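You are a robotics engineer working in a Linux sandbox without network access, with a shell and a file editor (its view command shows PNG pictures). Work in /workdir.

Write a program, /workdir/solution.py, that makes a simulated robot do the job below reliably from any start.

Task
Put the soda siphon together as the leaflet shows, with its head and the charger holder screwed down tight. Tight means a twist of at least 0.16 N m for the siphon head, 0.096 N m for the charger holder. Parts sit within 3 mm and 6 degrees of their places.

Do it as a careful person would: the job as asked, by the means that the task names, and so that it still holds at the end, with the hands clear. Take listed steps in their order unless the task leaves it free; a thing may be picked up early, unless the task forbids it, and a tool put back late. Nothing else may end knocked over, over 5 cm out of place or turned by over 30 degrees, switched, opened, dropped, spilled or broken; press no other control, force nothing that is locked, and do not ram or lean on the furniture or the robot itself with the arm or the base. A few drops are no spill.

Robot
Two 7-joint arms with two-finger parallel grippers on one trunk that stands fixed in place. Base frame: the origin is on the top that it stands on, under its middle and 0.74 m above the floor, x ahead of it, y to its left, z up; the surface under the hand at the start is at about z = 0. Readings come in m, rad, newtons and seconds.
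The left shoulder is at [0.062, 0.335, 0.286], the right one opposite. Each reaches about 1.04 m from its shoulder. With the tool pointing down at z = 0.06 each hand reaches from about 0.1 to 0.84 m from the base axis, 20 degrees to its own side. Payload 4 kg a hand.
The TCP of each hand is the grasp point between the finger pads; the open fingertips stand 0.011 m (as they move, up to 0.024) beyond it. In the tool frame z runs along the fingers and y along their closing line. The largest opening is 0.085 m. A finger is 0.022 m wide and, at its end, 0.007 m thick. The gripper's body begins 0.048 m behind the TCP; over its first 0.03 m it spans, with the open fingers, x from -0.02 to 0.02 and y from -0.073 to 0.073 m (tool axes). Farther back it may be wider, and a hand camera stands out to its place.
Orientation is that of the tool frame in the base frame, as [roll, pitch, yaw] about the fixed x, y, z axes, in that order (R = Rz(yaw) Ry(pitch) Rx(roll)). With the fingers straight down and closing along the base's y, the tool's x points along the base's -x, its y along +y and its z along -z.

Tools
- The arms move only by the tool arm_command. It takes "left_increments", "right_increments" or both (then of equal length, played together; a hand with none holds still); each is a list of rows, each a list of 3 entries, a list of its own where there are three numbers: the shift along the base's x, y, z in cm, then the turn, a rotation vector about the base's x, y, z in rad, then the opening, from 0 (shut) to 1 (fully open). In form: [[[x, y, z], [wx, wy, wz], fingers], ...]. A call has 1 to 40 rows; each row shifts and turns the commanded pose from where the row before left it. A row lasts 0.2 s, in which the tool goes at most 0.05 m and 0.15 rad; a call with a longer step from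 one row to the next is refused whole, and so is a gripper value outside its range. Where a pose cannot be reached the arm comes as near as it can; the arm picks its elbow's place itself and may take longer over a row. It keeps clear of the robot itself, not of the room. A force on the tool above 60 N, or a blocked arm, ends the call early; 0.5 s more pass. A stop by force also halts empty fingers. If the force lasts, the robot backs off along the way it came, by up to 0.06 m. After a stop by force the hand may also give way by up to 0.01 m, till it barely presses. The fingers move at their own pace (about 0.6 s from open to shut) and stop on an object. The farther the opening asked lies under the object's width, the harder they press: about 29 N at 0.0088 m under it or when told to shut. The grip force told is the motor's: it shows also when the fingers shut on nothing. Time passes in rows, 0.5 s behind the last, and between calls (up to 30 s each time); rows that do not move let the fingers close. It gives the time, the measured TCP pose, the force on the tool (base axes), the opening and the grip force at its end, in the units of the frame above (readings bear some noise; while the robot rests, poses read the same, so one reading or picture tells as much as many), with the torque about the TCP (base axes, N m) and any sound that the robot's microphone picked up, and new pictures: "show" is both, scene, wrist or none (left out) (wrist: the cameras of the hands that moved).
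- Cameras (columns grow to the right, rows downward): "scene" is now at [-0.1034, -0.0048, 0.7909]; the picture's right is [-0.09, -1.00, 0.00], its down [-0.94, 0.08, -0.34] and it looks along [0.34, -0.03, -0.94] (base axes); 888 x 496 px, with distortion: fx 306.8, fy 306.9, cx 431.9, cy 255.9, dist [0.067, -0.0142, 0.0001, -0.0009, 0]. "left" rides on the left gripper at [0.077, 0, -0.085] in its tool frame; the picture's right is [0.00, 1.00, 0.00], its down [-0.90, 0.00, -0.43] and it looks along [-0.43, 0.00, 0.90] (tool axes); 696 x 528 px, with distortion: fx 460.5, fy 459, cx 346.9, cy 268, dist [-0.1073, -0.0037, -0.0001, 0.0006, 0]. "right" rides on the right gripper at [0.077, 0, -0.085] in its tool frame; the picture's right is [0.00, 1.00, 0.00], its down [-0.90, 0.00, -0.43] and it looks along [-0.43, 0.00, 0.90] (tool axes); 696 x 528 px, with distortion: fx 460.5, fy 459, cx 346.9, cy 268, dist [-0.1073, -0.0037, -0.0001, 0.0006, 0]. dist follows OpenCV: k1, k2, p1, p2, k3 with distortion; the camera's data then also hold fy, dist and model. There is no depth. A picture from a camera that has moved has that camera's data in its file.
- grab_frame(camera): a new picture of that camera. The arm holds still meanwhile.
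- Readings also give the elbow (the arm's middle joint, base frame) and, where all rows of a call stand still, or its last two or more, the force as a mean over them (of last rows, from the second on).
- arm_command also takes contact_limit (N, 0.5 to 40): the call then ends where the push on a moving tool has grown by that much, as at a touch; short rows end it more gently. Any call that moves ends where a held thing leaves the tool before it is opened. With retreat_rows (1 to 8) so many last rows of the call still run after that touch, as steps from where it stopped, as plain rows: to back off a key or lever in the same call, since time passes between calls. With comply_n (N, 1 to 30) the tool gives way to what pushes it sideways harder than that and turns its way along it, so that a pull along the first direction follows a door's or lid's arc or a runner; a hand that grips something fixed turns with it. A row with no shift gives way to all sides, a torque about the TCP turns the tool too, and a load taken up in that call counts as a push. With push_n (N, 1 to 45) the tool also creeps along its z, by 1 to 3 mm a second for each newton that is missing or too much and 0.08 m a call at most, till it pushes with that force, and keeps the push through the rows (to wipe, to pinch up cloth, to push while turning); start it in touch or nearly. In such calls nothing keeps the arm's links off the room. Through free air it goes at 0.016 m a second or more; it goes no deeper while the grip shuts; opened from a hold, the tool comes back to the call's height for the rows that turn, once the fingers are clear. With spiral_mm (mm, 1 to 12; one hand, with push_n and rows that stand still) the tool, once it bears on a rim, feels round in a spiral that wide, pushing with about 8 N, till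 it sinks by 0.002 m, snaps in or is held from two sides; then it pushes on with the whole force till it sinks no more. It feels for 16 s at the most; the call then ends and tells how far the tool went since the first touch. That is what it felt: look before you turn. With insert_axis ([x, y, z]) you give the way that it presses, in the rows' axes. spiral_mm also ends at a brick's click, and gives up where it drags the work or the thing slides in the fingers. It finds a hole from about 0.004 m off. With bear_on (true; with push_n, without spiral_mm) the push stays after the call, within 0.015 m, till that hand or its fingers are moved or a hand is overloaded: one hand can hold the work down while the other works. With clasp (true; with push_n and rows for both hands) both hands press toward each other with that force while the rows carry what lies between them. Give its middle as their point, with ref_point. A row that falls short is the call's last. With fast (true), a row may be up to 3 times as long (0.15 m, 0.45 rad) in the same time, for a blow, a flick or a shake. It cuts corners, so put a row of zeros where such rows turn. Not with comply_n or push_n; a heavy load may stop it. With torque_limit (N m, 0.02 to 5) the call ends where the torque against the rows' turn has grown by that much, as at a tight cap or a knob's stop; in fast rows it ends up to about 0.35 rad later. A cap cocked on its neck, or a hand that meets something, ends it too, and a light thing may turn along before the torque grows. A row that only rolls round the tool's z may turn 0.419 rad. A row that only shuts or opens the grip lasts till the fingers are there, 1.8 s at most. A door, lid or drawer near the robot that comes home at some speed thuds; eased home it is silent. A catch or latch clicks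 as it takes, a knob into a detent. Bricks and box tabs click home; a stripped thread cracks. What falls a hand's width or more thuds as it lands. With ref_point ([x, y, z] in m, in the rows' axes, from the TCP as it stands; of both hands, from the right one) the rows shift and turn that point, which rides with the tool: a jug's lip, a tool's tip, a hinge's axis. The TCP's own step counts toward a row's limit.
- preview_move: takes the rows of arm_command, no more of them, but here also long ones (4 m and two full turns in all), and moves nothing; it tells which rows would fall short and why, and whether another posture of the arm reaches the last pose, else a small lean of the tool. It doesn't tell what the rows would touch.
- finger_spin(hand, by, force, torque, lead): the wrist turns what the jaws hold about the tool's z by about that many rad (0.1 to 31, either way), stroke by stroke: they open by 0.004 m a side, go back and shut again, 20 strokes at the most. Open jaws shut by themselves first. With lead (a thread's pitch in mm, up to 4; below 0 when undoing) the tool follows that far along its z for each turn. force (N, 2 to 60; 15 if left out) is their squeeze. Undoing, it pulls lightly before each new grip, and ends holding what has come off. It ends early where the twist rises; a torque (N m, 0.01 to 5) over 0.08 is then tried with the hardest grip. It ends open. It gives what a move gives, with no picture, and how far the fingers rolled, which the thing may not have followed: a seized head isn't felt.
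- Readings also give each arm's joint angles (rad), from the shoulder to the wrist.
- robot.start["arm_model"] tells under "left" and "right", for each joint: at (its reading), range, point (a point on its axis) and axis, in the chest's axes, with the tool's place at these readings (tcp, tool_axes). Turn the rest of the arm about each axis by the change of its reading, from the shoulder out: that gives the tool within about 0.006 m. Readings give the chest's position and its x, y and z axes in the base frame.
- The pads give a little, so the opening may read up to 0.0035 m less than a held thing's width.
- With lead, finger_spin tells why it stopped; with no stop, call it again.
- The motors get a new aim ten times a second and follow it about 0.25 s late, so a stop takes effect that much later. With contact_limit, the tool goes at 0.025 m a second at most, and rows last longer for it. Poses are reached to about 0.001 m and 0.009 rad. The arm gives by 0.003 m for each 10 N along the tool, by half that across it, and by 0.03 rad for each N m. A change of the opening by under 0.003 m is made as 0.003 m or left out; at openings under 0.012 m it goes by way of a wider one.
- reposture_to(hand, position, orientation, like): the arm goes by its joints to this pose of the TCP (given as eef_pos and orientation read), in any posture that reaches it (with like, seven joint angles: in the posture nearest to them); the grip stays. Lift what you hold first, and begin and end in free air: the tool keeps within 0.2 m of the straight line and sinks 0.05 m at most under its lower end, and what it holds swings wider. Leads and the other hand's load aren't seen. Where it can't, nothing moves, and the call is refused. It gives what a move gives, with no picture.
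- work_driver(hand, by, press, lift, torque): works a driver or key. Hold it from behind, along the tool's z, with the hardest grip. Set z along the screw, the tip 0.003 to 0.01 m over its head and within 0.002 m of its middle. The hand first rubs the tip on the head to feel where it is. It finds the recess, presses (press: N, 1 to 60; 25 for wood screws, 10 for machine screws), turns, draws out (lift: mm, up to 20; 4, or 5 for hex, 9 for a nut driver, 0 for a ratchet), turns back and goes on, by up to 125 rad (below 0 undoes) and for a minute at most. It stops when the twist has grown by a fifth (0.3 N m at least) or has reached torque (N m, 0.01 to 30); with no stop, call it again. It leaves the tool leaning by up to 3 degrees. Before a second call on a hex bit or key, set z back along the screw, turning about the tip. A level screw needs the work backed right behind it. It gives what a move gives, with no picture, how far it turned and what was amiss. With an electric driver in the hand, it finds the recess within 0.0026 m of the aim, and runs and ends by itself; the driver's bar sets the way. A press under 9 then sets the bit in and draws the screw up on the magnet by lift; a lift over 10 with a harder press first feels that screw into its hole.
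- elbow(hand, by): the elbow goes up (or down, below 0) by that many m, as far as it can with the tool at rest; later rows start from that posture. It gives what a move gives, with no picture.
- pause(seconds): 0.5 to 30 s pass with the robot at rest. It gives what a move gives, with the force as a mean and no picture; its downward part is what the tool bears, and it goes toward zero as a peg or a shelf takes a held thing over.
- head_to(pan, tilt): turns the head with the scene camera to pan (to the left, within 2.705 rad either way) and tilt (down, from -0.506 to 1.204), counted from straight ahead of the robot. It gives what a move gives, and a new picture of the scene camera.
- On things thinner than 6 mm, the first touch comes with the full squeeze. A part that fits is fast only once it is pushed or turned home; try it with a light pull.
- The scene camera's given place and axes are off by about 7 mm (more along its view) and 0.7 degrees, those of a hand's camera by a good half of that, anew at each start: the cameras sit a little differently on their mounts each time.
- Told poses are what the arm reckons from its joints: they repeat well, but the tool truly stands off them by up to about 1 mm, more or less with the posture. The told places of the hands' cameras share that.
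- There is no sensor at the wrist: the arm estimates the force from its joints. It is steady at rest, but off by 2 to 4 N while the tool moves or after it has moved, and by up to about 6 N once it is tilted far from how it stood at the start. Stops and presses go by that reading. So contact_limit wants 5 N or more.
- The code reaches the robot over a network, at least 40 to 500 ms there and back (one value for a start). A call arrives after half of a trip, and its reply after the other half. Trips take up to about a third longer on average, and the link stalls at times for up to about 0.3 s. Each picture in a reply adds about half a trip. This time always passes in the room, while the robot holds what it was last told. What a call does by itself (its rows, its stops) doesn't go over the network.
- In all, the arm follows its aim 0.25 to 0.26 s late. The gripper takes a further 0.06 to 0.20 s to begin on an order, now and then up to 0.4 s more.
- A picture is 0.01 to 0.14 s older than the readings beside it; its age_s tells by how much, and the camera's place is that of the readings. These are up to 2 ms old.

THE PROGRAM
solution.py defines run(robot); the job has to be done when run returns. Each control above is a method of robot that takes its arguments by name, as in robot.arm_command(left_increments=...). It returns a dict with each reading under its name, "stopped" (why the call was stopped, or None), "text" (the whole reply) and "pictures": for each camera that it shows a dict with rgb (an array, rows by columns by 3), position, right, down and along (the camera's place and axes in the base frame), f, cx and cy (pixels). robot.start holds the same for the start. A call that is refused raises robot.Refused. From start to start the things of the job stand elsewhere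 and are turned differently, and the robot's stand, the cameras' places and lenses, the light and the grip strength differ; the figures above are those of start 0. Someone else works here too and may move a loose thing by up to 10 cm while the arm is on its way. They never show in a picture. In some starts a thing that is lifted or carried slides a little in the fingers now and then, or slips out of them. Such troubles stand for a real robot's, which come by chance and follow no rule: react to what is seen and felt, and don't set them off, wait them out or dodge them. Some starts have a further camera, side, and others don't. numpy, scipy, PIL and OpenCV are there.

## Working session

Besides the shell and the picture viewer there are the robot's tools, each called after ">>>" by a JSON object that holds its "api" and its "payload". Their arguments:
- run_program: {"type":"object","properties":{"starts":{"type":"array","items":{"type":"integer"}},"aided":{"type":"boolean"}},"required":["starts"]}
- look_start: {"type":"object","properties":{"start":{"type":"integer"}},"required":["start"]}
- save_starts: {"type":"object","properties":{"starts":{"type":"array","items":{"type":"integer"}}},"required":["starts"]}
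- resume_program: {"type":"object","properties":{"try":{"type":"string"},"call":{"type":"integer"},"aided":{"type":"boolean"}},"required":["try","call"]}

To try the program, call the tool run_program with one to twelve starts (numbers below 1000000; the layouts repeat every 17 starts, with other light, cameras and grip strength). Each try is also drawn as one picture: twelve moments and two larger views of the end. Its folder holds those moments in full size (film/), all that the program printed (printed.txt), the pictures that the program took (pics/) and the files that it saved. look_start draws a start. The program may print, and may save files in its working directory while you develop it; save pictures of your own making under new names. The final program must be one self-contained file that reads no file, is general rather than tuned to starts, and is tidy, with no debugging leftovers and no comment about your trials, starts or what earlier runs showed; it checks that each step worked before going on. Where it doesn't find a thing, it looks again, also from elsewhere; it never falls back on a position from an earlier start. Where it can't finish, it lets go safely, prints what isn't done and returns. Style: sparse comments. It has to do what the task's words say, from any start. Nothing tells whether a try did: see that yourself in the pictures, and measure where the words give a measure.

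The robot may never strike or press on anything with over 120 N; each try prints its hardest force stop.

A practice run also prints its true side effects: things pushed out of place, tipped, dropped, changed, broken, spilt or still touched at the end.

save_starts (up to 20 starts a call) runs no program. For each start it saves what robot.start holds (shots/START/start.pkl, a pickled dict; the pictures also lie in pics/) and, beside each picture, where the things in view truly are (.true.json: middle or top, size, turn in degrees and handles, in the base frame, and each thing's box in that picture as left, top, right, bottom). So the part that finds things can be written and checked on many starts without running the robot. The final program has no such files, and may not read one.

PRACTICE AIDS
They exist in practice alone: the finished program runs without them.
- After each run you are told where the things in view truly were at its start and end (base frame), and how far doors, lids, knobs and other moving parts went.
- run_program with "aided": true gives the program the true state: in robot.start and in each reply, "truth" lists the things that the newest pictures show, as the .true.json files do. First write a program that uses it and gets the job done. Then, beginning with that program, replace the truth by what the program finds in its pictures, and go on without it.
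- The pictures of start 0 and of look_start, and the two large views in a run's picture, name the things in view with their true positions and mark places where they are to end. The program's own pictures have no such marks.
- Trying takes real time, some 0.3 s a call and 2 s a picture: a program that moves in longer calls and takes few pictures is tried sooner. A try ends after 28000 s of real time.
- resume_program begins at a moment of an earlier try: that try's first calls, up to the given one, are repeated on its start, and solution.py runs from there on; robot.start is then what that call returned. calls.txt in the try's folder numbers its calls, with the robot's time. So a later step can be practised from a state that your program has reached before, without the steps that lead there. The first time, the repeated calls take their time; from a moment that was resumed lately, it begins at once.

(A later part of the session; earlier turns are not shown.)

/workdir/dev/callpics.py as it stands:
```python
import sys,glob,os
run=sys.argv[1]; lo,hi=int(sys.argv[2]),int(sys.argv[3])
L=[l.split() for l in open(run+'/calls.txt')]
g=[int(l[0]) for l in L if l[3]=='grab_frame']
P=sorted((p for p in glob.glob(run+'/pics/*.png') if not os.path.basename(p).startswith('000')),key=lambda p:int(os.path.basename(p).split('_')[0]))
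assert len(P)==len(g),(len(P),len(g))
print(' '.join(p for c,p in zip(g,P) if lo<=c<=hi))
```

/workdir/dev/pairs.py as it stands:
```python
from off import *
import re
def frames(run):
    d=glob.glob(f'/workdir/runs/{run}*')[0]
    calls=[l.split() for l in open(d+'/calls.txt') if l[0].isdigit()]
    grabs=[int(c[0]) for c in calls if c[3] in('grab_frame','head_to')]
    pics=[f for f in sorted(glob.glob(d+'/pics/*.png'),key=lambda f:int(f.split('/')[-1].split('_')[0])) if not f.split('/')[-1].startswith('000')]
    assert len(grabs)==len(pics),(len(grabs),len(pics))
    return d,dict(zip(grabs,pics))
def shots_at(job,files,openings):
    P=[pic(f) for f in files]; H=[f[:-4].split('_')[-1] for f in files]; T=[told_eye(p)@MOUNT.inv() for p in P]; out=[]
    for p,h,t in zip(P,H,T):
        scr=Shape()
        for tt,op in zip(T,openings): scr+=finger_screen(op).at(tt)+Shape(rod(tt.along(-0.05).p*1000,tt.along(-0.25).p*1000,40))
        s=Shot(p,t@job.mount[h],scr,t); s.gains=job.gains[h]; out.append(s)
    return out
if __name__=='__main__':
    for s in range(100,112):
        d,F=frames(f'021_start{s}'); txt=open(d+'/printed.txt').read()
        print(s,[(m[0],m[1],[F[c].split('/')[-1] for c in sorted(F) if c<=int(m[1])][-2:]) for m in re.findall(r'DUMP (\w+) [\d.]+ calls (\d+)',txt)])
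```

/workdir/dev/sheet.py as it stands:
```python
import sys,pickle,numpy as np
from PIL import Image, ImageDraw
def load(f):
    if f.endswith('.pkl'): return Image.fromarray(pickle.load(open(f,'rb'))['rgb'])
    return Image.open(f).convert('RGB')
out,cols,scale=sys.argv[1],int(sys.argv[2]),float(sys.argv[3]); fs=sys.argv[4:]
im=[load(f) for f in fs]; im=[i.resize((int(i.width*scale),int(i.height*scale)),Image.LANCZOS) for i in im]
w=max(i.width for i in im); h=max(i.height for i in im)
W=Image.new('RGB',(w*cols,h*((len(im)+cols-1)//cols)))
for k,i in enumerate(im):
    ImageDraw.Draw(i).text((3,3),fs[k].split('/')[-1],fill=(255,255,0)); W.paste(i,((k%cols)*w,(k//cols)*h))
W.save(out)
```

```bash
cd /workdir && cat dev/rebuild.py; cat dev/sol.py; cat dev/build.sh; cat dev/ovs.py | head -40; nproc; ls shots | head -50; ls runs/046_start257/pics | head -30; cat runs/046_start257/pics/006_left.json
```

```text
from pairs import *
exec(open('dbg.py').read().split('def _save')[0])
def rebuild(run,like,tag):
    """A job for a run without dumps: mounts, gains and board from its survey pictures."""
    d,F=frames(run); cs=sorted(F); job=load(like,tag); S={}
    for h in HANDS:
        fs=[F[c] for c in cs if F[c].endswith(h+'.png')][:7]
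        job.mount[h],sup=calibrate([pic(f) for f in fs[:3]],[0.0003,0.0402,0.0853]); job.gains[h]=np.ones(3,np.float32); S[h]=fs[3:]
    S={h:[shots_at(job,[f],[SPAN])[0] for f in S[h]] for h in HANDS}
    job.bench.fit_board(S['left']+S['right'],(20,12,8,5,3,2,1.2))
    for h in HANDS: job.gains[h]=job.bench.white_balance(S[h])
    return job,F
"""Puts the soda siphon together as its leaflet shows."""
import copy
import heapq
from collections import Counter, namedtuple
from contextlib import suppress
from itertools import product

import cv2
import numpy as np
from scipy.optimize import linprog
from scipy.spatial.distance import cdist
from scipy.spatial.transform import Rotation

EAST, NORTH, UP = np.eye(3)
HANDS = ('left', 'right')
OTHER = {'left': 'right', 'right': 'left'}


def unit(v):
    v = np.asarray(v, float)
    return v / np.maximum(np.linalg.norm(v, axis=-1, keepdims=True), 1e-12)


def turn(vector):
    return Rotation.from_rotvec(vector).as_matrix()


def rotvec(matrix):
    return Rotation.from_matrix(matrix).as_rotvec()


def heading(angle):
    return np.array([np.cos(angle), np.sin(angle), 0.0])


def angle_between(a, b):
    return float(np.arccos(np.clip(unit(a) @ unit(b), -1, 1)))


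def swing(a, b):
    """The shortest rotation that takes direction a to direction b."""
    normal = np.cross(unit(a), unit(b))
    if np.linalg.norm(normal) < 1e-9:
        normal = frame_about(a)[:, 0]
    return turn(unit(normal) * angle_between(a, b))


def frame_about(z, x=None):
    z = unit(z)
    if x is None:
        x = np.eye(3)[np.argmin(np.abs(z))]
    x = unit(x - z * (z @ x))
    return np.column_stack([x, np.cross(z, x), z])


class Pose:
    def __init__(self, p, R):
        self.p = np.array(p, float)
        self.R = np.array(R, float)

    def __matmul__(self, other):
        return Pose(self.p + self.R @ other.p, self.R @ other.R)

    @property
    def axis(self):
        return self.R[:, 2]

    def inv(self):
        return Pose(-self.R.T @ self.p, self.R.T)

    def map(self, points):
        return np.asarray(points, float) @ self.R.T + self.p

    def unmap(self, points):
        return (np.asarray(points, float) - self.p) @ self.R

    def shifted(self, by):
        return Pose(self.p + by, self.R)

    def along(self, by):
        return Pose(self.p + by * self.axis, self.R)

    def rolled(self, by):
        return Pose(self.p, self.R @ turn(by * UP))

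    def turned(self, R, about):
        return Pose(about + R @ (self.p - about), R @ self.R)

    def toward(self, other, share):
        return Pose(self.p + share * (other.p - self.p), turn(share * rotvec(other.R @ self.R.T)) @ self.R)

    def spun_like(self, other):
        """Turned about its own axis to agree with another pose."""
        return Pose(self.p, swing(other.axis, self.axis) @ other.R)


# ---------------------------------------------------------------- arm kinematics

def skew(a):
    return np.array([[0, -a[2], a[1]], [a[2], 0, -a[0]], [-a[1], a[0], 0]])


def about_axis(axis, angles):
    k = skew(axis)
    return np.eye(3) + np.sin(angles)[:, None, None] * k + (1 - np.cos(angles))[:, None, None] * (k @ k)


class Arm:
    """Kinematics of one arm, for many postures at once."""
    SWIVELS = np.radians(np.arange(-80, 81, 20))

    def __init__(self, start, hand):
        model = start['arm_model'][hand]
        chest = Pose(start['chest position'], np.array(start['chest axes']).T)
        self.limit = np.array(model['range'])
        self.zero = np.array(model['at'])
        self.point = chest.map(model['point'])
        self.axis = unit(np.array(model['axis']) @ chest.R.T)
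        self.tool = Pose(chest.map(model['tcp']), Rotation.from_euler('xyz', start[hand + '_orientation']).as_matrix())
        points, axes, p, R = self.forward(np.zeros((1, 7)))
        self.zero, self.point, self.axis, self.tool = np.zeros(7), points[0], axes[0], Pose(p[0], R[0])
        self.upper, self.lower, self.reach = np.diff(np.r_[self.point[[1, 3, 5], 2], self.tool.p[2]])

    def forward(self, q):
        n = len(q)
        R, t = np.tile(np.eye(3), (n, 1, 1)), np.zeros((n, 3))
        points, axes = np.empty((n, 7, 3)), np.empty((n, 7, 3))
        for j in range(7):
            points[:, j] = R @ self.point[j] + t
            axes[:, j] = R @ self.axis[j]
            R = R @ about_axis(self.axis[j], q[:, j] - self.zero[j])
            t = points[:, j] - R @ self.point[j]
        return points, axes, R @ self.tool.p + t, R @ self.tool.R

    def pose(self, q):
        _, _, p, R = self.forward(np.array([q]))
        return Pose(p[0], R[0])

    def settle(self, q, goal, steps=3):
        """Least joint motion from postures q to the goal; also tells which of them got there."""
        for step in range(steps + 1):
            points, axes, p, R = self.forward(q)
            miss = np.hstack([goal.p - p, 0.3 * rotvec(goal.R @ R.transpose(0, 2, 1))])
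            if step == steps:
                return q, np.linalg.norm(miss, axis=1) < 0.002
            J = np.concatenate([np.cross(axes, p[:, None] - points), 0.3 * axes], axis=2)
            gram = J.transpose(0, 2, 1) @ J + 2e-5 * np.eye(6)
            q = q + np.clip((J @ np.linalg.solve(gram, miss[..., None]))[..., 0], -0.4, 0.4)

    def slack(self, q):
        return np.minimum(q - self.limit[:, 0], self.limit[:, 1] - q).min(axis=-1)

    def postures(self, goal, slack=0.1):
        """Postures with the elbow up that reach the goal."""
        shoulder = self.point[1]
        span = goal.p - self.reach * goal.axis - shoulder
        length = np.linalg.norm(span)
        foot = (length ** 2 + self.upper ** 2 - self.lower ** 2) / (2 * length)
        if abs(foot) > 0.995 * self.upper:
            return np.empty((0, 7))
        frame = frame_about(span, UP + [1e-3, 0, 0])
        out = np.cos(self.SWIVELS)[:, None] * frame[:, 0] + np.sin(self.SWIVELS)[:, None] * frame[:, 1]
        elbow = np.tile(foot * frame[:, 2] + np.sqrt(self.upper ** 2 - foot ** 2) * out, (4, 1))
        n = len(elbow)
        bends = (np.repeat([1, 1, -1, -1], n // 4), np.ones(n), np.repeat([1, -1, 1, -1], n // 4))
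        q, R = np.zeros((n, 7)), np.tile(np.eye(3), (n, 1, 1))
        for j, link, bend in zip((0, 2, 4), (elbow, span - elbow, np.tile(goal.axis, (n, 1))), bends):
            local = np.einsum('nij,ni->nj', R, unit(link))
            lean = np.cross(self.axis[j + 1], UP)
            side = np.cross(self.axis[j], lean)
            q[:, j] = np.arctan2(bend * (local @ side), bend * (local @ lean))
            q[:, j + 1] = bend * np.arccos(np.clip(local[:, 2], -1, 1))
            R = R @ about_axis(self.axis[j], q[:, j]) @ about_axis(self.axis[j + 1], q[:, j + 1])
        q[:, 6] = rotvec(R.transpose(0, 2, 1) @ goal.R @ self.tool.R.T) @ self.axis[6]
        q, reached = self.settle(q, goal)
        q = (q + np.pi) % (2 * np.pi) - np.pi
        return q[reached & (self.slack(q) > slack)]


# ---------------------------------------------------------------- shapes

ORIGIN = Pose(np.zeros(3), np.eye(3))


def box_distance(over):
    return np.linalg.norm(np.maximum(over, 0), axis=-1) + np.minimum(over.max(axis=-1), 0)


class Lathe:
    """A body of revolution. The profile runs up its outside in rows of radius, height (mm) and colour."""

    def __init__(self, profile, rims=True):
        self.rims = rims
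        self.corner = np.array([row[:2] for row in profile], float) / 1000
        self.colour = [row[2] for row in profile]
        self.step = np.roll(self.corner, -1, axis=0) - self.corner
        self.normal = unit(self.step[:, ::-1] * [1, -1])
        self.solid = (self.corner[:, 0] > 0) | (self.step[:, 0] != 0)
        self.outer = np.flatnonzero(self.step[:, 1] > 0)
        self.middle = np.array([0, 0, (self.corner[:, 1].min() + self.corner[:, 1].max()) / 2])
        self.bound = np.linalg.norm(self.corner - self.middle[1:], axis=1).max()

    def distance(self, points):
        r, z = np.hypot(points[:, 0], points[:, 1])[:, None], points[:, 2:]
        low, step = self.corner[self.outer], self.step[self.outer]
        radius = np.maximum(low[:, 0], low[:, 0] + step[:, 0])
        over = np.stack([r - radius, np.abs(z - low[:, 1] - step[:, 1] / 2) - step[:, 1] / 2], axis=-1)
        return box_distance(over).min(axis=1)

    def hides(self, eye, points):
        ray = eye - points
        corner, step = self.corner[self.solid], self.step[self.solid]
        rise = np.where(np.abs(step[:, 1]) < 2e-5, 2e-5, step[:, 1])
        slope = step[:, 0] / rise
        r0 = corner[:, 0] + slope * (points[:, 2:] - corner[:, 1])
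        r1 = slope * ray[:, 2:]
        a = (ray[:, :2] ** 2).sum(axis=1)[:, None] - r1 ** 2
        b = (points[:, :2] * ray[:, :2]).sum(axis=1)[:, None] - r0 * r1
        root = b ** 2 - a * ((points[:, :2] ** 2).sum(axis=1)[:, None] - r0 ** 2)
        t = (-b + np.sqrt(np.abs(root)) * np.array([-1, 1])[:, None, None]) / np.where(a == 0, 1e-15, a)
        share = (points[:, 2:] + t * ray[:, 2:] - corner[:, 1]) / rise
        beyond = 0.0012 / np.linalg.norm(ray, axis=1)[:, None]
        return ((root > 0) & (t > beyond) & (t < 1) & (share >= 0) & (share <= 1)).any(axis=(0, 2))

    def outline(self, eye, spacing):
        points, tangents = [np.empty((0, 3))], [np.empty((0, 3))]
        far, bearing = np.hypot(eye[0], eye[1]) + 1e-9, np.arctan2(eye[1], eye[0])
        for i, (r, z) in enumerate(self.corner):
            before, after = self.normal[i - 1], self.normal[i]
            if r > 0 and self.rims:
                angle = np.linspace(0, 2 * np.pi, max(8, int(2 * np.pi * r / spacing)), endpoint=False)
                view = np.stack([far * np.cos(angle - bearing) - r, np.full(len(angle), eye[2] - z)], axis=1)
                seen = np.stack([view @ before > 0, view @ after > 0])
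                sharp = before @ after < 0.75 or self.colour[i] != self.colour[i - 1]
                angle = angle[seen.any(axis=0) if sharp else seen[0] != seen[1]]
                points.append(np.stack([r * np.cos(angle), r * np.sin(angle), np.full(len(angle), z)], axis=1))
                tangents.append(np.stack([-np.sin(angle), np.cos(angle), 0 * angle], axis=1))
            cosine = (r - after[1] * (eye[2] - z) / after[0]) / far if after[0] > 0.05 else 2
            if abs(cosine) < 1:
                n = max(1, round(np.linalg.norm(self.step[i]) / spacing))
                for angle in bearing + np.arccos(cosine) * np.array([-1, 1]):
                    plane = np.array([heading(angle), UP])
                    points.append((self.corner[i] + np.outer((np.arange(n) + 0.5) / n, self.step[i])) @ plane)
                    tangents.append(np.tile(unit(self.step[i] @ plane), (n, 1)))
        return np.vstack(points), np.vstack(tangents)

    def surface(self, spacing):
        points, normals, colours = [], [], []
        for i in np.flatnonzero(self.solid):
            n = max(1, round(np.linalg.norm(self.step[i]) / spacing))
            for r, z in self.corner[i] + np.outer((np.arange(n) + 0.5) / n, self.step[i]):
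                for angle in np.linspace(0, 2 * np.pi, max(4, int(2 * np.pi * r / spacing)), endpoint=False):
                    points.append(r * heading(angle) + z * UP)
                    normals.append(self.normal[i, 0] * heading(angle) + self.normal[i, 1] * UP)
                    colours.append(self.colour[i])
        return np.array(points), np.array(normals), np.array(colours)


class Squashed:
    """A lathe pressed narrower along its y."""

    def __init__(self, lathe, share):
        self.lathe, self.scale, self.middle, self.bound = lathe, np.array([1, share, 1]), lathe.middle, lathe.bound

    def hides(self, eye, points):
        return self.lathe.hides(eye / self.scale, points / self.scale)

    def outline(self, eye, spacing):
        points, tangents = self.lathe.outline(eye / self.scale, spacing)
        return points * self.scale, unit(tangents * self.scale)


class Block:
    def __init__(self, low, high):
        low, high = np.array(low, float), np.array(high, float)
        self.middle, self.half = (low + high) / 2, np.abs(high - low) / 2
        self.bound = np.linalg.norm(self.half)

    def distance(self, points):
        return box_distance(np.abs(points - self.middle) - self.half)

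    def hides(self, eye, points):
        ray = eye - points + 1e-12
        t = (self.middle - points + self.half * np.array([-1, 1])[:, None, None]) / ray
        enter, leave = t.min(axis=0).max(axis=1), t.max(axis=0).min(axis=1)
        return (enter < leave) & (leave < 1) & (leave * np.linalg.norm(ray, axis=1) > 0.0012)


class Balls:
    def __init__(self, balls):
        self.centres, self.radii = balls[:, :3], balls[:, 3]
        self.middle = self.centres.mean(axis=0)
        self.bound = (np.linalg.norm(self.centres - self.middle, axis=1) + self.radii).max()

    def distance(self, points):
        return (cdist(points, self.centres) - self.radii).min(axis=1)


class Shape:
    """Lathes and blocks, each with its pose."""

    def __init__(self, *pieces):
        self.pieces = [piece if isinstance(piece, tuple) else (piece, ORIGIN) for piece in pieces]

    def at(self, pose):
        return Shape(*[(piece, pose @ place) for piece, place in self.pieces])

    def __add__(self, other):
        return Shape(*self.pieces, *other.pieces)

    def distance(self, points, limit=0.15):
        flat = points.reshape(-1, 3)
        best = np.full(len(flat), limit)
        for piece, place in self.pieces:
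            near = ((flat - place.map(piece.middle)) ** 2).sum(axis=1) < (piece.bound + limit) ** 2
            if near.any():
                best[near] = np.minimum(best[near], piece.distance(place.unmap(flat[near])))
        return best.reshape(points.shape[:-1])

    def hides(self, eye, points):
        hidden = np.zeros(len(points), bool)
        ray = unit(points - eye)
        for piece, place in self.pieces:
            to = place.map(piece.middle) - eye
            near = ~hidden & (to @ to - (ray @ to) ** 2 < piece.bound ** 2)
            if near.any():
                hidden[near] = piece.hides(place.unmap(eye), place.unmap(points[near]))
        return hidden

    def outline(self, eye, spacing):
        """Points on the edges and silhouettes that can be seen from the eye, and their directions."""
        found = [(piece.outline(place.unmap(eye), spacing), place) for piece, place in self.pieces]
        points = np.vstack([place.map(p) for (p, _), place in found])
        tangents = np.vstack([t @ place.R.T for (_, t), place in found])
        seen = ~self.hides(eye, points) & (np.abs((unit(points - eye) * tangents).sum(axis=1)) < 0.95)
< truncated lines 348-1975 >
...)

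    def lower(self, kind, hands, height):
        """Lowers the lined-up part into its place. Returns whether it got there."""
        body, hand, place, bottle = self.body, hands[0], PLACES[kind], self.bench.loose[BOTTLE]
        for goal in [place.rim - 0.006] * (place.rim - place.rest > 0.009) + [place.rest]:
            end = body.aim[hand].shifted((goal - height - 0.001 * (goal == place.rest)) * bottle.axis)
            if height - goal < 0.015 or not body.line(hand, end.shifted(0.006 * bottle.axis), step=0.004, contact_limit=6):
                body.line(hand, end, step=0.0015, contact_limit=6)
            part, _ = self.measure(kind, hands)
            height = self.bench.loose[BOTTLE].unmap(part.p)[2]
            if height > goal + 0.0035 or angle_between(part.axis, bottle.axis) > 0.12:
                return False
        return True

    def draw_out(self, hand, height):
        """Lifts the held part straight up till its lower end is at a height over the bottle's foot."""
        body = self.body
        rise = height + BOARD_TOP - (body.pose(hand) @ self.held[hand].pose).p[2]
        if rise > 0:
            body.line(hand, body.aim[hand].shifted(rise * UP), step=0.008)

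    def insert(self, kind, hand, way):
        """Guides the part into its place, watched from more than one side if need be. Returns the hands that see it."""
        place = PLACES[kind]
        self.line_up(kind, [hand], place.top + 0.02)
        for attempt in range(6):
            if attempt % 2 == 0:
                hands = self.watch(hand, self.bench.loose[BOTTLE].map(place.rim * UP), way)
            if attempt == 0 and place.top > place.rim:
                self.line_up(kind, hands, place.top + 0.005)
            aside = 0.0008 * heading(0.9 * attempt) * (attempt % 2 and attempt > 1)
            for gap in (0.01, 0.006, 0.004, 0.003, 0.003):
                if self.line_up(kind, hands, place.rim + gap, aside) < 0.0006 and gap < 0.005:
                    break
            if self.lower(kind, hands, place.rim + gap):
                return hands
            self.draw_out(hand, place.rim + 0.012)
            self.failed.append((hands[-1], self.body.pose(hands[-1])))
        self.failed.append((hand, way[0]))
        raise Setback(f'the {kind.name} does not go in')

    def seat(self, kind, hand):
        grasp = self.held[hand].grasp
        if kind is TUBE and grasp.placeable and not grasp.proper:
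            self.tries[grasp] += 1
            hand = self.hand_over(hand) if self.tries[grasp] < 4 else hand
        plan = self.bring(kind, hand)
        if plan is None:
            self.put_down(hand)
            raise Setback(f'the {kind.name} needs another grip')
        try:
            hands = self.insert(kind, hand, plan.way)
        except Setback:
            if self.gripping(hand):
                self.draw_out(hand, PLACES[kind].top + 0.03)
            raise
        self.leave_on_bottle(hand)
        if not self.verify(kind, [self.shot(camera) for camera in hands]):
            self.look_over(kind)

    def leave_on_bottle(self, hand):
        kind = self.held[hand].kind
        pose = self.bench.loose[BOTTLE].inv() @ self.let_go(hand)
        self.bench.mounted[kind] = upright(PLACES[kind].rest, pose)

    def verify(self, kind, shots):
        """Returns whether a part that was let go over the bottle is seen there. One that is stuck higher up is a setback."""
        bench, place = self.bench, PLACES[kind]
        pose = bench.mounted.pop(kind)
        located = bench.locate(shots, kind.shape.at(bench.loose[BOTTLE] @ pose))
        bench.mounted[kind] = pose
        if not located:
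            self.forget(BOTTLE, shots[-1])
        lowest = place.tight or place.rest
        found = bench.inspect(kind, shots, [upright(z, pose) for z in np.arange(lowest - 0.002, place.rest + 0.004, 0.002)], tilt=0.03)
        presence = bench.presence(kind, found, shots)
        if presence < 0.7:
            tilts = [np.eye(3)] + [turn(0.2 * heading(a)) for a in np.arange(4) * np.pi / 2 if kind is not TUBE]
            starts = [upright(z, pose) @ Pose(np.zeros(3), tilt @ turn(spin * UP)) for z in np.arange(lowest, place.top + 0.008, 0.004)
                      for tilt in tilts for spin in (np.arange(12) * np.pi / 6 if kind is HEAD else (0,))]
            astray = bench.inspect(kind, shots, starts, play=0.005, tilt=0.2)
            if bench.presence(kind, astray, shots) > max(presence + 0.05, 0.45):
                found = astray
            elif presence < 0.35:
                return False
        bench.mounted[kind] = pose = bench.loose[BOTTLE].inv() @ found.pose
        top = pose.map(kind.height * UP)
        if not lowest - 0.004 < top[2] - kind.height < place.rest + 0.0025 or pose.axis[2] < np.cos(0.09) or np.hypot(*top[:2]) > 0.004:
            raise Misplaced(f'the {kind.name} is not in its place')
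        bench.mounted[kind] = upright(np.clip(pose.p[2], lowest, place.rest), pose)
        self.seated.add(kind)
        return True

    def plan_screwing(self, kind):
        """Plans for one hand to steady the bottle and for the other to take the part from above."""
        bench, body, pairs = self.bench, self.body, []
        holds = body_grasps((80, 85, 90, -85), (0.07, 0.09, 0.1, 0.108))
        gaps = clearance(SWEEP, [grasp.tool for grasp in holds], hand_balls(0.06)).min(axis=1)
        holds = self.grasp_plans(BOTTLE, [grasp for grasp, gap in zip(holds, gaps) if gap > 0.01], HANDS)
        for hand in HANDS:
            turning = body.choose(self.grasp_plans(kind, top_grasps(kind), [hand]), bench.room())
            if turning:
                on = turning.way[-1]
                rolls = [on.rolled(-angle) for angle in np.arange(1, 6) * np.pi / 3]
                taken = body.taken(hand, turning.posture, [*turning.way, *rolls])
                plans = [plan for plan in holds if plan.hand != hand and clearance(taken, plan.way[1:], hand_balls(SPAN)).min() > 0.015]
                steadying = body.choose(plans, bench.room() + taken)
                if steadying:
                    pairs.append((steadying, turning))
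        if not pairs:
            self.bearable = 0
            raise Setback(f'no way to hold the bottle and turn the {kind.name}')
        return min(pairs, key=lambda pair: pair[0].cost + pair[1].cost)

    def height_on_thread(self, kind, hand):
        """Looks at the part between the open fingers, notes how it sits now and where the bottle has crept. Returns its height."""
        bench, place = self.bench, PLACES[kind]
        spins = np.arange(24) * np.pi / 12 if kind is HEAD else (0,)
        starts = [Pose(z * UP, turn(spin * UP)) for z in np.arange(place.tight, place.rest + 0.001, 0.003) for spin in spins]
        found = bench.inspect(kind, [self.shot(hand)], starts, tilt=0.01)
        if found.support < 0.3:
            self.seated.discard(kind)
            raise Setback(f'the {kind.name} is not between the fingers')
        pose = bench.loose[BOTTLE].inv() @ found.pose
        bench.loose[BOTTLE] @= ORIGIN.shifted(pose.map(kind.height * UP) * [1, 1, 0])
        bench.mounted[kind] = upright(pose.p[2], pose)
        return pose.p[2]

    def spin(self, kind, hand, turns):
        body, place = self.body, PLACES[kind]
        reply = body.call('finger_spin', hand=hand, by=2 * np.pi * turns, force=25, torque=SPIN_TWIST * (1 if turns > 0 else 3),
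                          lead=1000 * place.pitch * np.sign(turns))
        body.aim[hand], body.asked[hand] = body.pose(hand), body.opening(hand)
        return reply['stopped']

    def run_down(self, kind, hand):
        """Turns the part till the twist stops it twice running. One that stays high on its thread is undone again."""
        body, place, stops = self.body, PLACES[kind], 0
        height = self.height_on_thread(kind, hand)
        depth = height - body.pose(hand).p[2]
        for _ in range(12):
            stops = stops + 1 if self.spin(kind, hand, 1) else 0
            height = self.height_on_thread(kind, hand)
            if stops == 2 or height - body.pose(hand).p[2] > depth + 0.005:
                break
        if height > place.tight + 0.0045:
            self.seated.discard(kind)
            self.spin(kind, hand, -0.5 - max(place.rest - height, 0) / place.pitch)
            raise Setback(f'the {kind.name} does not go down its thread')
        if stops < 2:
            raise Setback(f'the {kind.name} does not get tight')

    def plan_leverage(self, hand):
        """Plans a grip on the head's body, between spout and lever, which can twist twice as hard as one on its stub."""
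        self.bench.find_spout(self.shot(hand))
        plans = []
        for plan in self.grasp_plans(HEAD, [Grasp(HEAD, side, 0, 0, 0.022, (0.024, 0.045)) for side in (0, np.pi)], [hand]):
            overhead, outside, on = plan.way
            plans.append(plan._replace(way=[overhead, outside, on.rolled(0.66), on]))
        return self.body.choose(plans, self.bench.room(), alone=False)

    def tighten(self, kind, hand):
        """Turns the part in slow strokes, in the hardest grip, till double the twist asked for has stopped it twice."""
        body, wide, stops = self.body, self.body.asked[hand], 0
        for _ in range(6):
            body.grip(hand, 0)
            stopped = body.line(hand, body.aim[hand].rolled(0.11), arc=0.012, torque_limit=2 * PLACES[kind].twist)
            body.grip(hand, wide)
            stops += 'torque' in (stopped or '')
            if stops == 2:
                return
        raise Setback(f'the {kind.name} does not get tight')

    def work_on(self, plan, action):
        self.reach(plan.grasp.kind, plan, alone=False)
        try:
            action(plan.grasp.kind, plan.hand)
        finally:
            self.back_out(plan)

    def screw(self, kind):
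        bench, place = self.bench, PLACES[kind]
        steadying, turning = self.plan_screwing(kind)
        self.reach(BOTTLE, steadying)
        self.squeeze(steadying)
        try:
            self.work_on(turning, self.run_down)
            if kind is HEAD and (levering := self.plan_leverage(turning.hand)):
                self.work_on(levering, self.tighten)
        finally:
            self.back_out(steadying)
        self.look_over(kind)
        if bench.mounted[kind].p[2] > place.tight + 0.002:
            raise Setback(f'the {kind.name} is not fully down')
        bench.mounted[kind] = upright(place.tight, bench.mounted[kind])

    def look_over(self, kind):
        """Checks a part on the bottle from two sides."""
        self.seated.discard(kind)
        top = self.bench.loose[BOTTLE].map(PLACES[kind].rim * UP)
        shots = [self.shot(self.view(top, [hand], (1.0, 0.8, 0.6), 0.28)) for hand in HANDS]
        if not self.verify(kind, shots):
            self.forget(kind, shots[-1])

    def fit_part(self, kind):
        bench = self.bench
        for hand in [hand for hand, held in self.held.items() if held.kind not in (kind, BOTTLE)]:
            self.put_down(hand)
        self.ready_bottle()
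        if kind in bench.mounted and kind not in self.seated:
            with suppress(Misplaced):
                self.look_over(kind)
        if kind not in self.seated:
            self.find(kind)
            self.seat(kind, self.hand_with(kind) or self.pick(kind))
        if PLACES[kind].twist:
            self.screw(kind)
        self.done.add(kind)

    def recover(self):
        """Opens a hand that has lost its part. A part lost over the bottle is looked for there first."""
        bench = self.bench
        for hand, (kind, _, held) in list(self.held.items()):
            if not self.gripping(hand):
                lost = (self.body.pose(hand) @ held).p
                if BOTTLE in bench.loose and np.linalg.norm((lost - bench.loose[BOTTLE].p)[:2]) < 0.03:
                    self.leave_on_bottle(hand)
                else:
                    bench.lost[kind] = self.let_go(hand).p

    def persist(self, step, *arguments, patience=20):
        """Does a step, and after a setback does it again."""
        while True:
            try:
                return step(*arguments)
            except (Setback, self.body.robot.Refused) as trouble:
                patience -= 10 if isinstance(trouble, Lost) else 1
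                self.recover()
                if patience <= 0:
                    raise

    def assemble(self):
        self.persist(self.survey, patience=3)
        for kind in self.missing():
            with suppress(Setback):
                self.find(kind)
        for kind in PLACES:
            self.persist(self.fit_part, kind)

    def withdraw(self):
        """Puts down what is still held and takes both hands away."""
        body, refusals = self.body, (Setback, self.body.robot.Refused)
        for hand in list(self.held):
            with suppress(*refusals):
                self.put_down(hand)
            if hand in self.held:
                body.line(hand, body.aim[hand].shifted(-body.aim[hand].p[2] * UP), step=0.01, contact_limit=6)
                self.let_go(hand)
        for hand in HANDS * bool(self.bench):
            with suppress(*refusals):
                self.persist(self.park, hand, patience=3)


def run(robot):
    job = Job(robot)
    try:
        job.assemble()
    except Exception as trouble:
        print(f'Stopped: {trouble}.')
    job.withdraw()
    left = [kind.name for kind in PLACES if kind not in job.done]
    print(f'Not done: {", ".join(left)}.' if left else 'The siphon is put together, with head and charger holder tight.')
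#!/bin/bash
cd /workdir; cat src/*.py > dev/sol.py
cat dev/sol.py "$@" > solution.py
import sys,glob,cv2,numpy as np
# ovs.py run:a-b run:a-b ...
ims=[]
for arg in sys.argv[1:]:
    run,rs=arg.split(':'); d=sorted(glob.glob(f'/workdir/runs/{run}*'))[0]
    for r in rs.split(','):
        a,b=(r.split('-')+[r])[:2]
        ims+=[cv2.imread(f'{d}/ov_{i:03d}.jpg') for i in range(int(a),int(b)+1)]
ims=[i for i in ims if i is not None]; cols=min(5,len(ims))
while len(ims)%cols: ims.append(ims[0]*0)
cv2.imwrite('/workdir/pics/a.png',np.vstack([np.hstack(ims[i:i+cols]) for i in range(0,len(ims),cols)]))
2
0
1
10
11
12
13
135
14
141
142
143
144
145
146
147
148
149
15
150
151
152
153
154
155
156
157
158
159
16
2
3
4
5
6
7
8
9
000_left.json
000_left.png
000_right.json
000_right.png
000_scene.json
000_scene.png
001_scene.json
001_scene.png
006_left.json
006_left.png
008_left.json
008_left.png
010_left.json
010_left.png
011_left.json
011_left.png
015_left.json
015_left.png
019_left.json
019_left.png
022_left.json
022_left.png
027_right.json
027_right.png
030_right.json
030_right.png
032_right.json
032_right.png
033_right.json
033_right.png
{"position": [0.3588, 0.0251, 0.4002], "right": [-0.7064, 0.7078, -0.0008], "down": [0.7045, 0.7032, 0.0958], "along": [0.0683, 0.0671, -0.9954], "f": 460.5, "cx": 346.9, "cy": 268.0, "fy": 459.0, "dist": [-0.1073, -0.0037, -0.0001, 0.0006, 0], "model": "radial", "age_s": 0.023}
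```

```bash
cd /workdir && python3 dev/sheet.py /tmp/a.png 6 0.42 $(python3 dev/callpics.py runs/046_start257 225 300)
```

```text
(no output)
```

View /tmp/a.png

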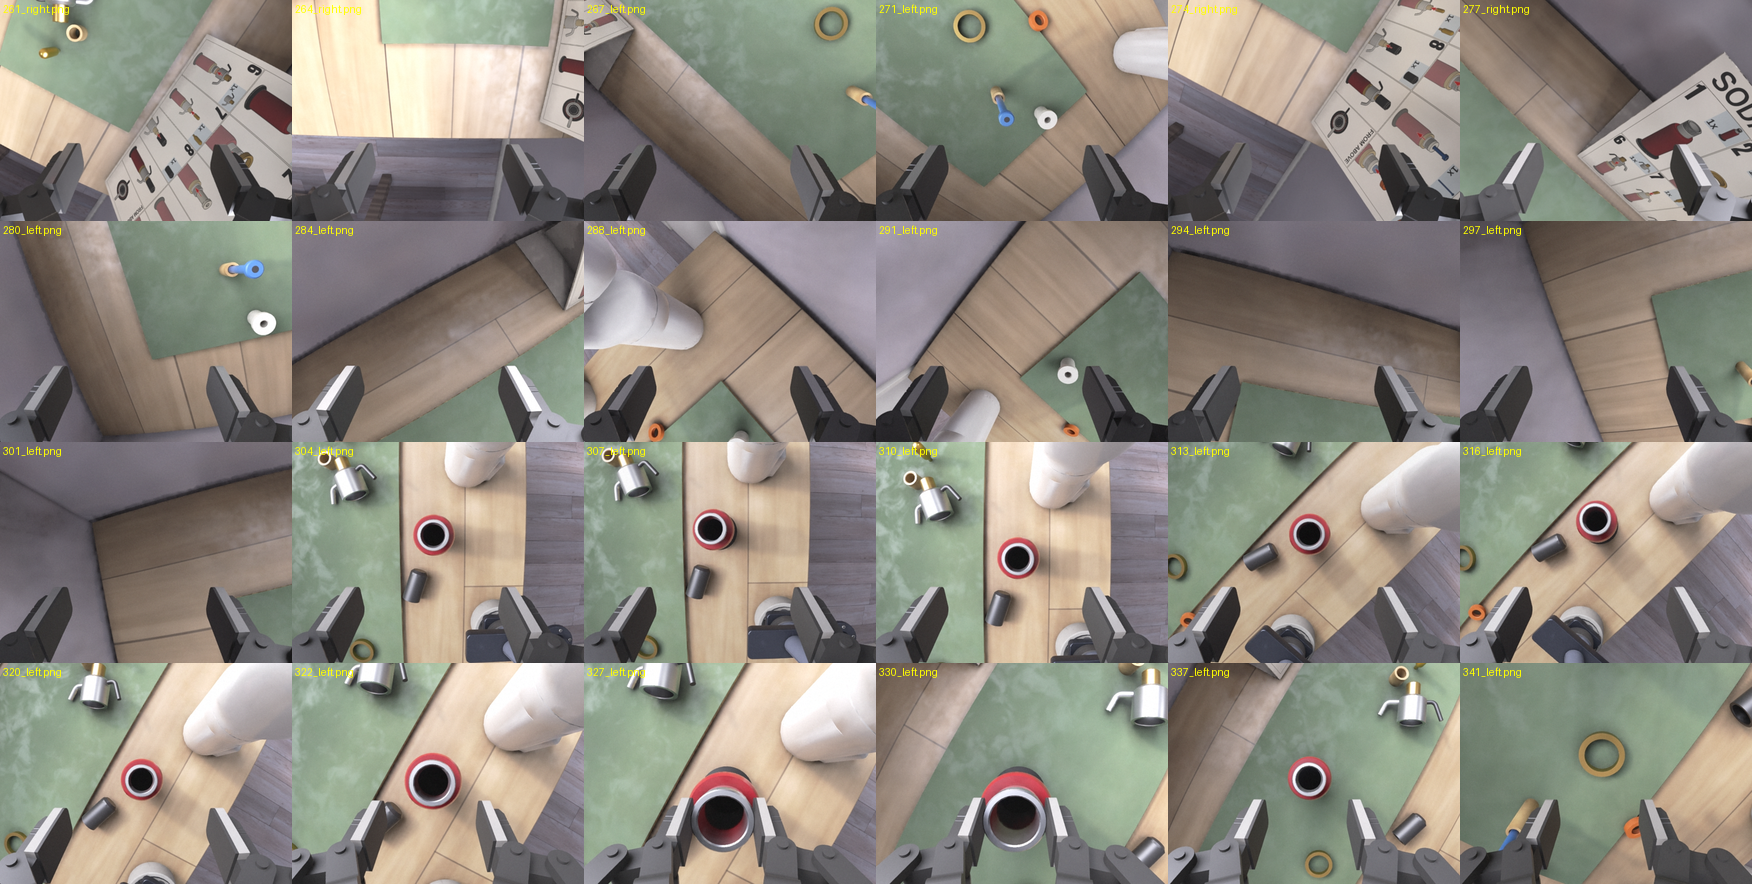

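```bash
cd /workdir && cat dev/pairs.py | head -40; sed -n '1568,1675p' solution.py; sed -n '362,412p' solution.py
```

```text
from off import *
import re
def frames(run):
    d=glob.glob(f'/workdir/runs/{run}*')[0]
    calls=[l.split() for l in open(d+'/calls.txt') if l[0].isdigit()]
    grabs=[int(c[0]) for c in calls if c[3] in('grab_frame','head_to')]
    pics=[f for f in sorted(glob.glob(d+'/pics/*.png'),key=lambda f:int(f.split('/')[-1].split('_')[0])) if not f.split('/')[-1].startswith('000')]
    assert len(grabs)==len(pics),(len(grabs),len(pics))
    return d,dict(zip(grabs,pics))
def shots_at(job,files,openings):
    P=[pic(f) for f in files]; H=[f[:-4].split('_')[-1] for f in files]; T=[told_eye(p)@MOUNT.inv() for p in P]; out=[]
    for p,h,t in zip(P,H,T):
        scr=Shape()
        for tt,op in zip(T,openings): scr+=finger_screen(op).at(tt)+Shape(rod(tt.along(-0.05).p*1000,tt.along(-0.25).p*1000,40))
        s=Shot(p,t@job.mount[h],scr,t); s.gains=job.gains[h]; out.append(s)
    return out
if __name__=='__main__':
    for s in range(100,112):
        d,F=frames(f'021_start{s}'); txt=open(d+'/printed.txt').read()
        print(s,[(m[0],m[1],[F[c].split('/')[-1] for c in sorted(F) if c<=int(m[1])][-2:]) for m in re.findall(r'DUMP (\w+) [\d.]+ calls (\d+)',txt)])

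    def grasp_plans(self, kind, options, hands):
        pose = self.bench.pose(kind)
        return [Plan(cost + self.penalty(hand, grasp.way(pose)[0]), hand, grasp.way(pose), grasp)
                for cost, grasp in ranked_grasps(self.bench, kind, options, pose) for hand in hands]

    def reach(self, kind, plan, alone=True):
        """Brings an open hand to a part, looking at it on the way."""
        bench, hand, grasp, shots = self.bench, plan.hand, plan.grasp, []
        pose = plan.way[-1] @ grasp.tool.inv()
        self.go(plan, alone)
        try:
            for near_by in (False, True):
                self.look_at(kind, hand, shots)
                now = bench.pose(kind)
                if np.linalg.norm(now.map(kind.body.middle) - pose.map(kind.body.middle)) > 0.012 or angle_between(now.axis, pose.axis) > 0.35:
                    raise Setback(f'the {kind.name} has moved')
                if not ranked_grasps(bench, kind, [grasp], now.spun_like(pose), now):
                    raise Setback(f'no room at the {kind.name}')
                _, outside, on = grasp.way(now.spun_like(pose))
                self.move(hand, on.along(-0.025) if near_by else outside, opening=grasp.opening, step=0.025)
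            self.move(hand, on, step=0.004, contact_limit=8)
        except Setback:
            self.failed.append((hand, plan.way[0]))
            self.back_out(plan)
            raise

    def back_out(self, plan):
        body, hand = self.body, plan.hand
        if body.asked[hand] < plan.grasp.opening:
            body.grip(hand, plan.grasp.opening)
        depth = (body.aim[hand].p - plan.way[1].p) @ plan.way[1].axis
        if depth > 0.005:
            body.line(hand, body.aim[hand].along(-depth), step=0.015)

    def squeeze(self, plan):
        grasp = plan.grasp
        width = self.body.grip(plan.hand, grasp.width - (0.005 if grasp.kind is SEAL else 0.009))
        if not self.gripping(plan.hand) or abs(width - grasp.width + 0.0015) > 0.004:
            self.failed.append((plan.hand, plan.way[0]))
            self.back_out(plan)
            raise Setback(f'the fingers missed the {grasp.kind.name}')

    def gripping(self, hand):
        return self.body.reading[hand + '_finger_force'] > 1 and self.body.opening(hand) > self.body.asked[hand] + 0.0005

    def plan_pick(self, kind):
        """The best plan to take a part: by a proper grasp or, failing that, by one that can at least shift it."""
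        bench, pose = self.bench, self.bench.pose(kind)

        def best(options):
            return self.body.choose(self.grasp_plans(kind, options, self.free_hands()), bench.room())
        options = body_grasps((45, 60, 75, 90), (0.07, 0.105)) if kind is BOTTLE else []
        if kind is not BOTTLE or set(bench.mounted) <= {COLLAR}:
            options += grasps(kind, pose)
        if kind is TUBE and pose.axis[2] < 0.8:
            options += makeshift_grasps(kind, pose)
        plan = best(options)
        if plan is None and bench.leaflet is CORNER and CORNER.at(bench.board).distance(pose.map(kind.hull)).min() < 0.14:
            self.look_at_leaflet()
            plan = best(options)
        if plan is None and kind is not BOTTLE and kind in bench.loose:
            plan = best(makeshift_grasps(kind, pose))
        return plan

    def make_room(self, kind):
        """Moves the nearest neighbour that can be taken away from a part."""
        bench = self.bench
        hull, others = bench.pose(kind).map(kind.hull), bench.loose.keys() - {kind, TUBE, CHARGER}
        gaps = {other: bench.shape(other).at(bench.pose(other)).distance(hull).min() for other in others}
        for other in sorted(gaps, key=gaps.get):
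            if kind in bench.loose and gaps[other] < 0.06 and (plan := self.plan_pick(other)):
                return self.put_down(self.take(other, plan))

    def pick(self, kind):
        plan = self.plan_pick(kind)
        if plan is None:
            self.make_room(kind)
            self.doubt(kind)
            raise Setback(f'the {kind.name} is out of reach')
        return self.take(kind, plan)

    def take(self, kind, plan):
        """Grips a part, where it lies or in the other hand, and lifts it just clear. Returns the hand."""
        bench, body, giver = self.bench, self.body, self.hand_with(kind)
        self.reach(kind, plan, alone=not giver)
        hand, on = plan.hand, body.aim[plan.hand]
        try:
            self.squeeze(plan)
        except Setback:
            self.doubt(kind)
            raise
        pose = bench.remove(kind)
        if kind not in (BOTTLE, HEAD):
            pose = (on @ plan.grasp.tool.inv()).rolled(plan.grasp.side)
        if STANDS.at(bench.board).distance(pose.map(kind.hull)).min() < -0.003:
            self.stood[kind] = pose
        self.hold(hand, Held(kind, plan.grasp, on.inv() @ pose))
        if giver:
            self.let_go(giver)
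        lift, around = 0.015 * UP, STANDS.at(bench.board) + bench.things()
        if pose.axis[2] > 0.9 and around.distance(pose.map(kind.hull)).min() < 0.001:
            free = (rise for rise in np.arange(0.02, 0.2, 0.01) if around.distance(pose.along(rise).map(kind.hull)).min() > 0.008)
            lift = next(free, 0.02) * pose.axis
        self.move(hand, on.shifted(lift), step=0.012)
        self.check_hold(hand, self.holding_shot(hand))
        return hand



class Kind:
    """A kind of part: its telling colour, its shape, and the band (from, to, in mm) by which it is held."""

    def __init__(self, name, colour, band, profile, extras=()):
        self.name, self.colour, self.band = name, colour, np.array(band) / 1000
        self.body = Lathe(profile)
        self.shape = Shape(self.body, *extras)
        self.radius, self.height = self.body.corner.max(axis=0)
        self.skin = self.shape.surface(0.004)
        self.hull = self.shape.surface(0.009)[0]
        rims = [r * heading(a) + z * UP for r, z in self.body.corner for a in np.arange(24) * np.pi / 12]
        self.hull = np.vstack([self.hull[self.shape.distance(self.hull) > -0.002], rims])
        self.ring = self.height < self.radius
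        tips = np.radians(np.arange(80, 100, 0.5))
        tip = min(tips, key=lambda a: ((self.body.corner - self.body.middle[1:]) @ [np.sin(a), -np.cos(a)]).max())
        self.lying = [turn([tip, 0, 0]) @ turn(roll * UP) for roll in ((-0.36, np.pi + 0.36) if extras else (0,))]
        self.reclining = self.lying + [turn(NOD * EAST) @ R for R in self.lying if extras]
        self.rests = [turn(a * UP) for a in (np.radians(np.arange(0, 360, 20)) if extras else (0,))]
        self.rests += [turn(a * UP) @ R for a in np.radians(np.arange(0, 360, 12)) for R in self.reclining if not self.ring or a < np.pi]
        if self.radius < self.height < 0.063:
            self.rests.append(turn([np.pi, 0, 0]))

    def width_at(self, height):
        outside = self.body.corner[self.body.outer]
        return 2 * outside[outside[:, 1] < height][-1, 0]


BOTTLE = Kind('bottle', 'red', (142, 162),
              painted('dark', (0, 0), (38, 0), (38, 4.7)) + painted('red', (30, 12), (29.9, 122), (27, 130))
              + painted('steel', (19.35, 130), (19.35, 162), (15, 162), (15, 10), (0, 10)))
COLLAR = Kind('collar', 'brass', (0, 11), painted('brass', (20.2, 0), (27, 0), (27, 11), (20.2, 11)))
SLEEVE = Kind('sleeve', 'white', (42, 50),
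              painted('white', (5.85, 0), (12.3, 0), (14.4, 3.9), (14.4, 42), (18.6, 42), (18.6, 50), (5.85, 50)))
TUBE = Kind('tube', 'blue', (154, 164), painted('blue', (0, 0), (4, 0), (5.1, 3), (5.1, 154), (9, 154), (9, 162), (7.9, 164), (0, 164)))
SEAL = Kind('seal', 'orange', (0, 10), painted('orange', (9.85, 0), (18.1, 0), (18.1, 10), (9.85, 10)))
HEAD = Kind('head', 'brass', (54, 78),
            painted('steel', (20.7, 0), (26.1, 0), (26.1, 45.5), (20.9, 50.4))
            + painted('brass', (13.4, 50.4), (13.4, 78), (9.5, 78), (9.5, 52), (0, 52)) + painted('steel', (0, 42), (20.7, 42)),
            bent_rod(4.6, 'steel', (24, 41.3), (42.5, 41.3), (49.5, 37.6), (59.3, 16))
            + bent_rod(3.9, 'dark', (-23, 43.3), (-37, 43.3), (-42.2, 39.4), (-54.2, 8.6)))
CHARGER = Kind('charger', 'brass', (40, 58),
               painted('brass', (0, 0), (4.35, 0), (4.35, 8.4), (8.85, 19.7), (8.85, 56.5), (8, 60.1), (4.6, 64), (0, 65)))
HOLDER = Kind('holder', 'dark', (33, 57), painted('dark', (14.4, 0), (17.6, 0), (17.6, 57.1), (12.8, 62), (0, 62), (0, 58), (14.4, 58)))
KINDS = (BOTTLE, COLLAR, SLEEVE, TUBE, SEAL, HEAD, CHARGER, HOLDER)
# The room that the spout and the lever need as the head turns on the bottle.
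SWEEP = Shape(Lathe(painted('dark', (0, 150), (59, 150), (65, 158), (65, 205), (0, 205))))

SPAN = 0.085
MOUNT = Pose([0.07685, 0, -0.08455], np.array([[0, 1, 0], [-0.9025, 0, -0.4307], [-0.4307, 0, 0.9025]]).T)
```

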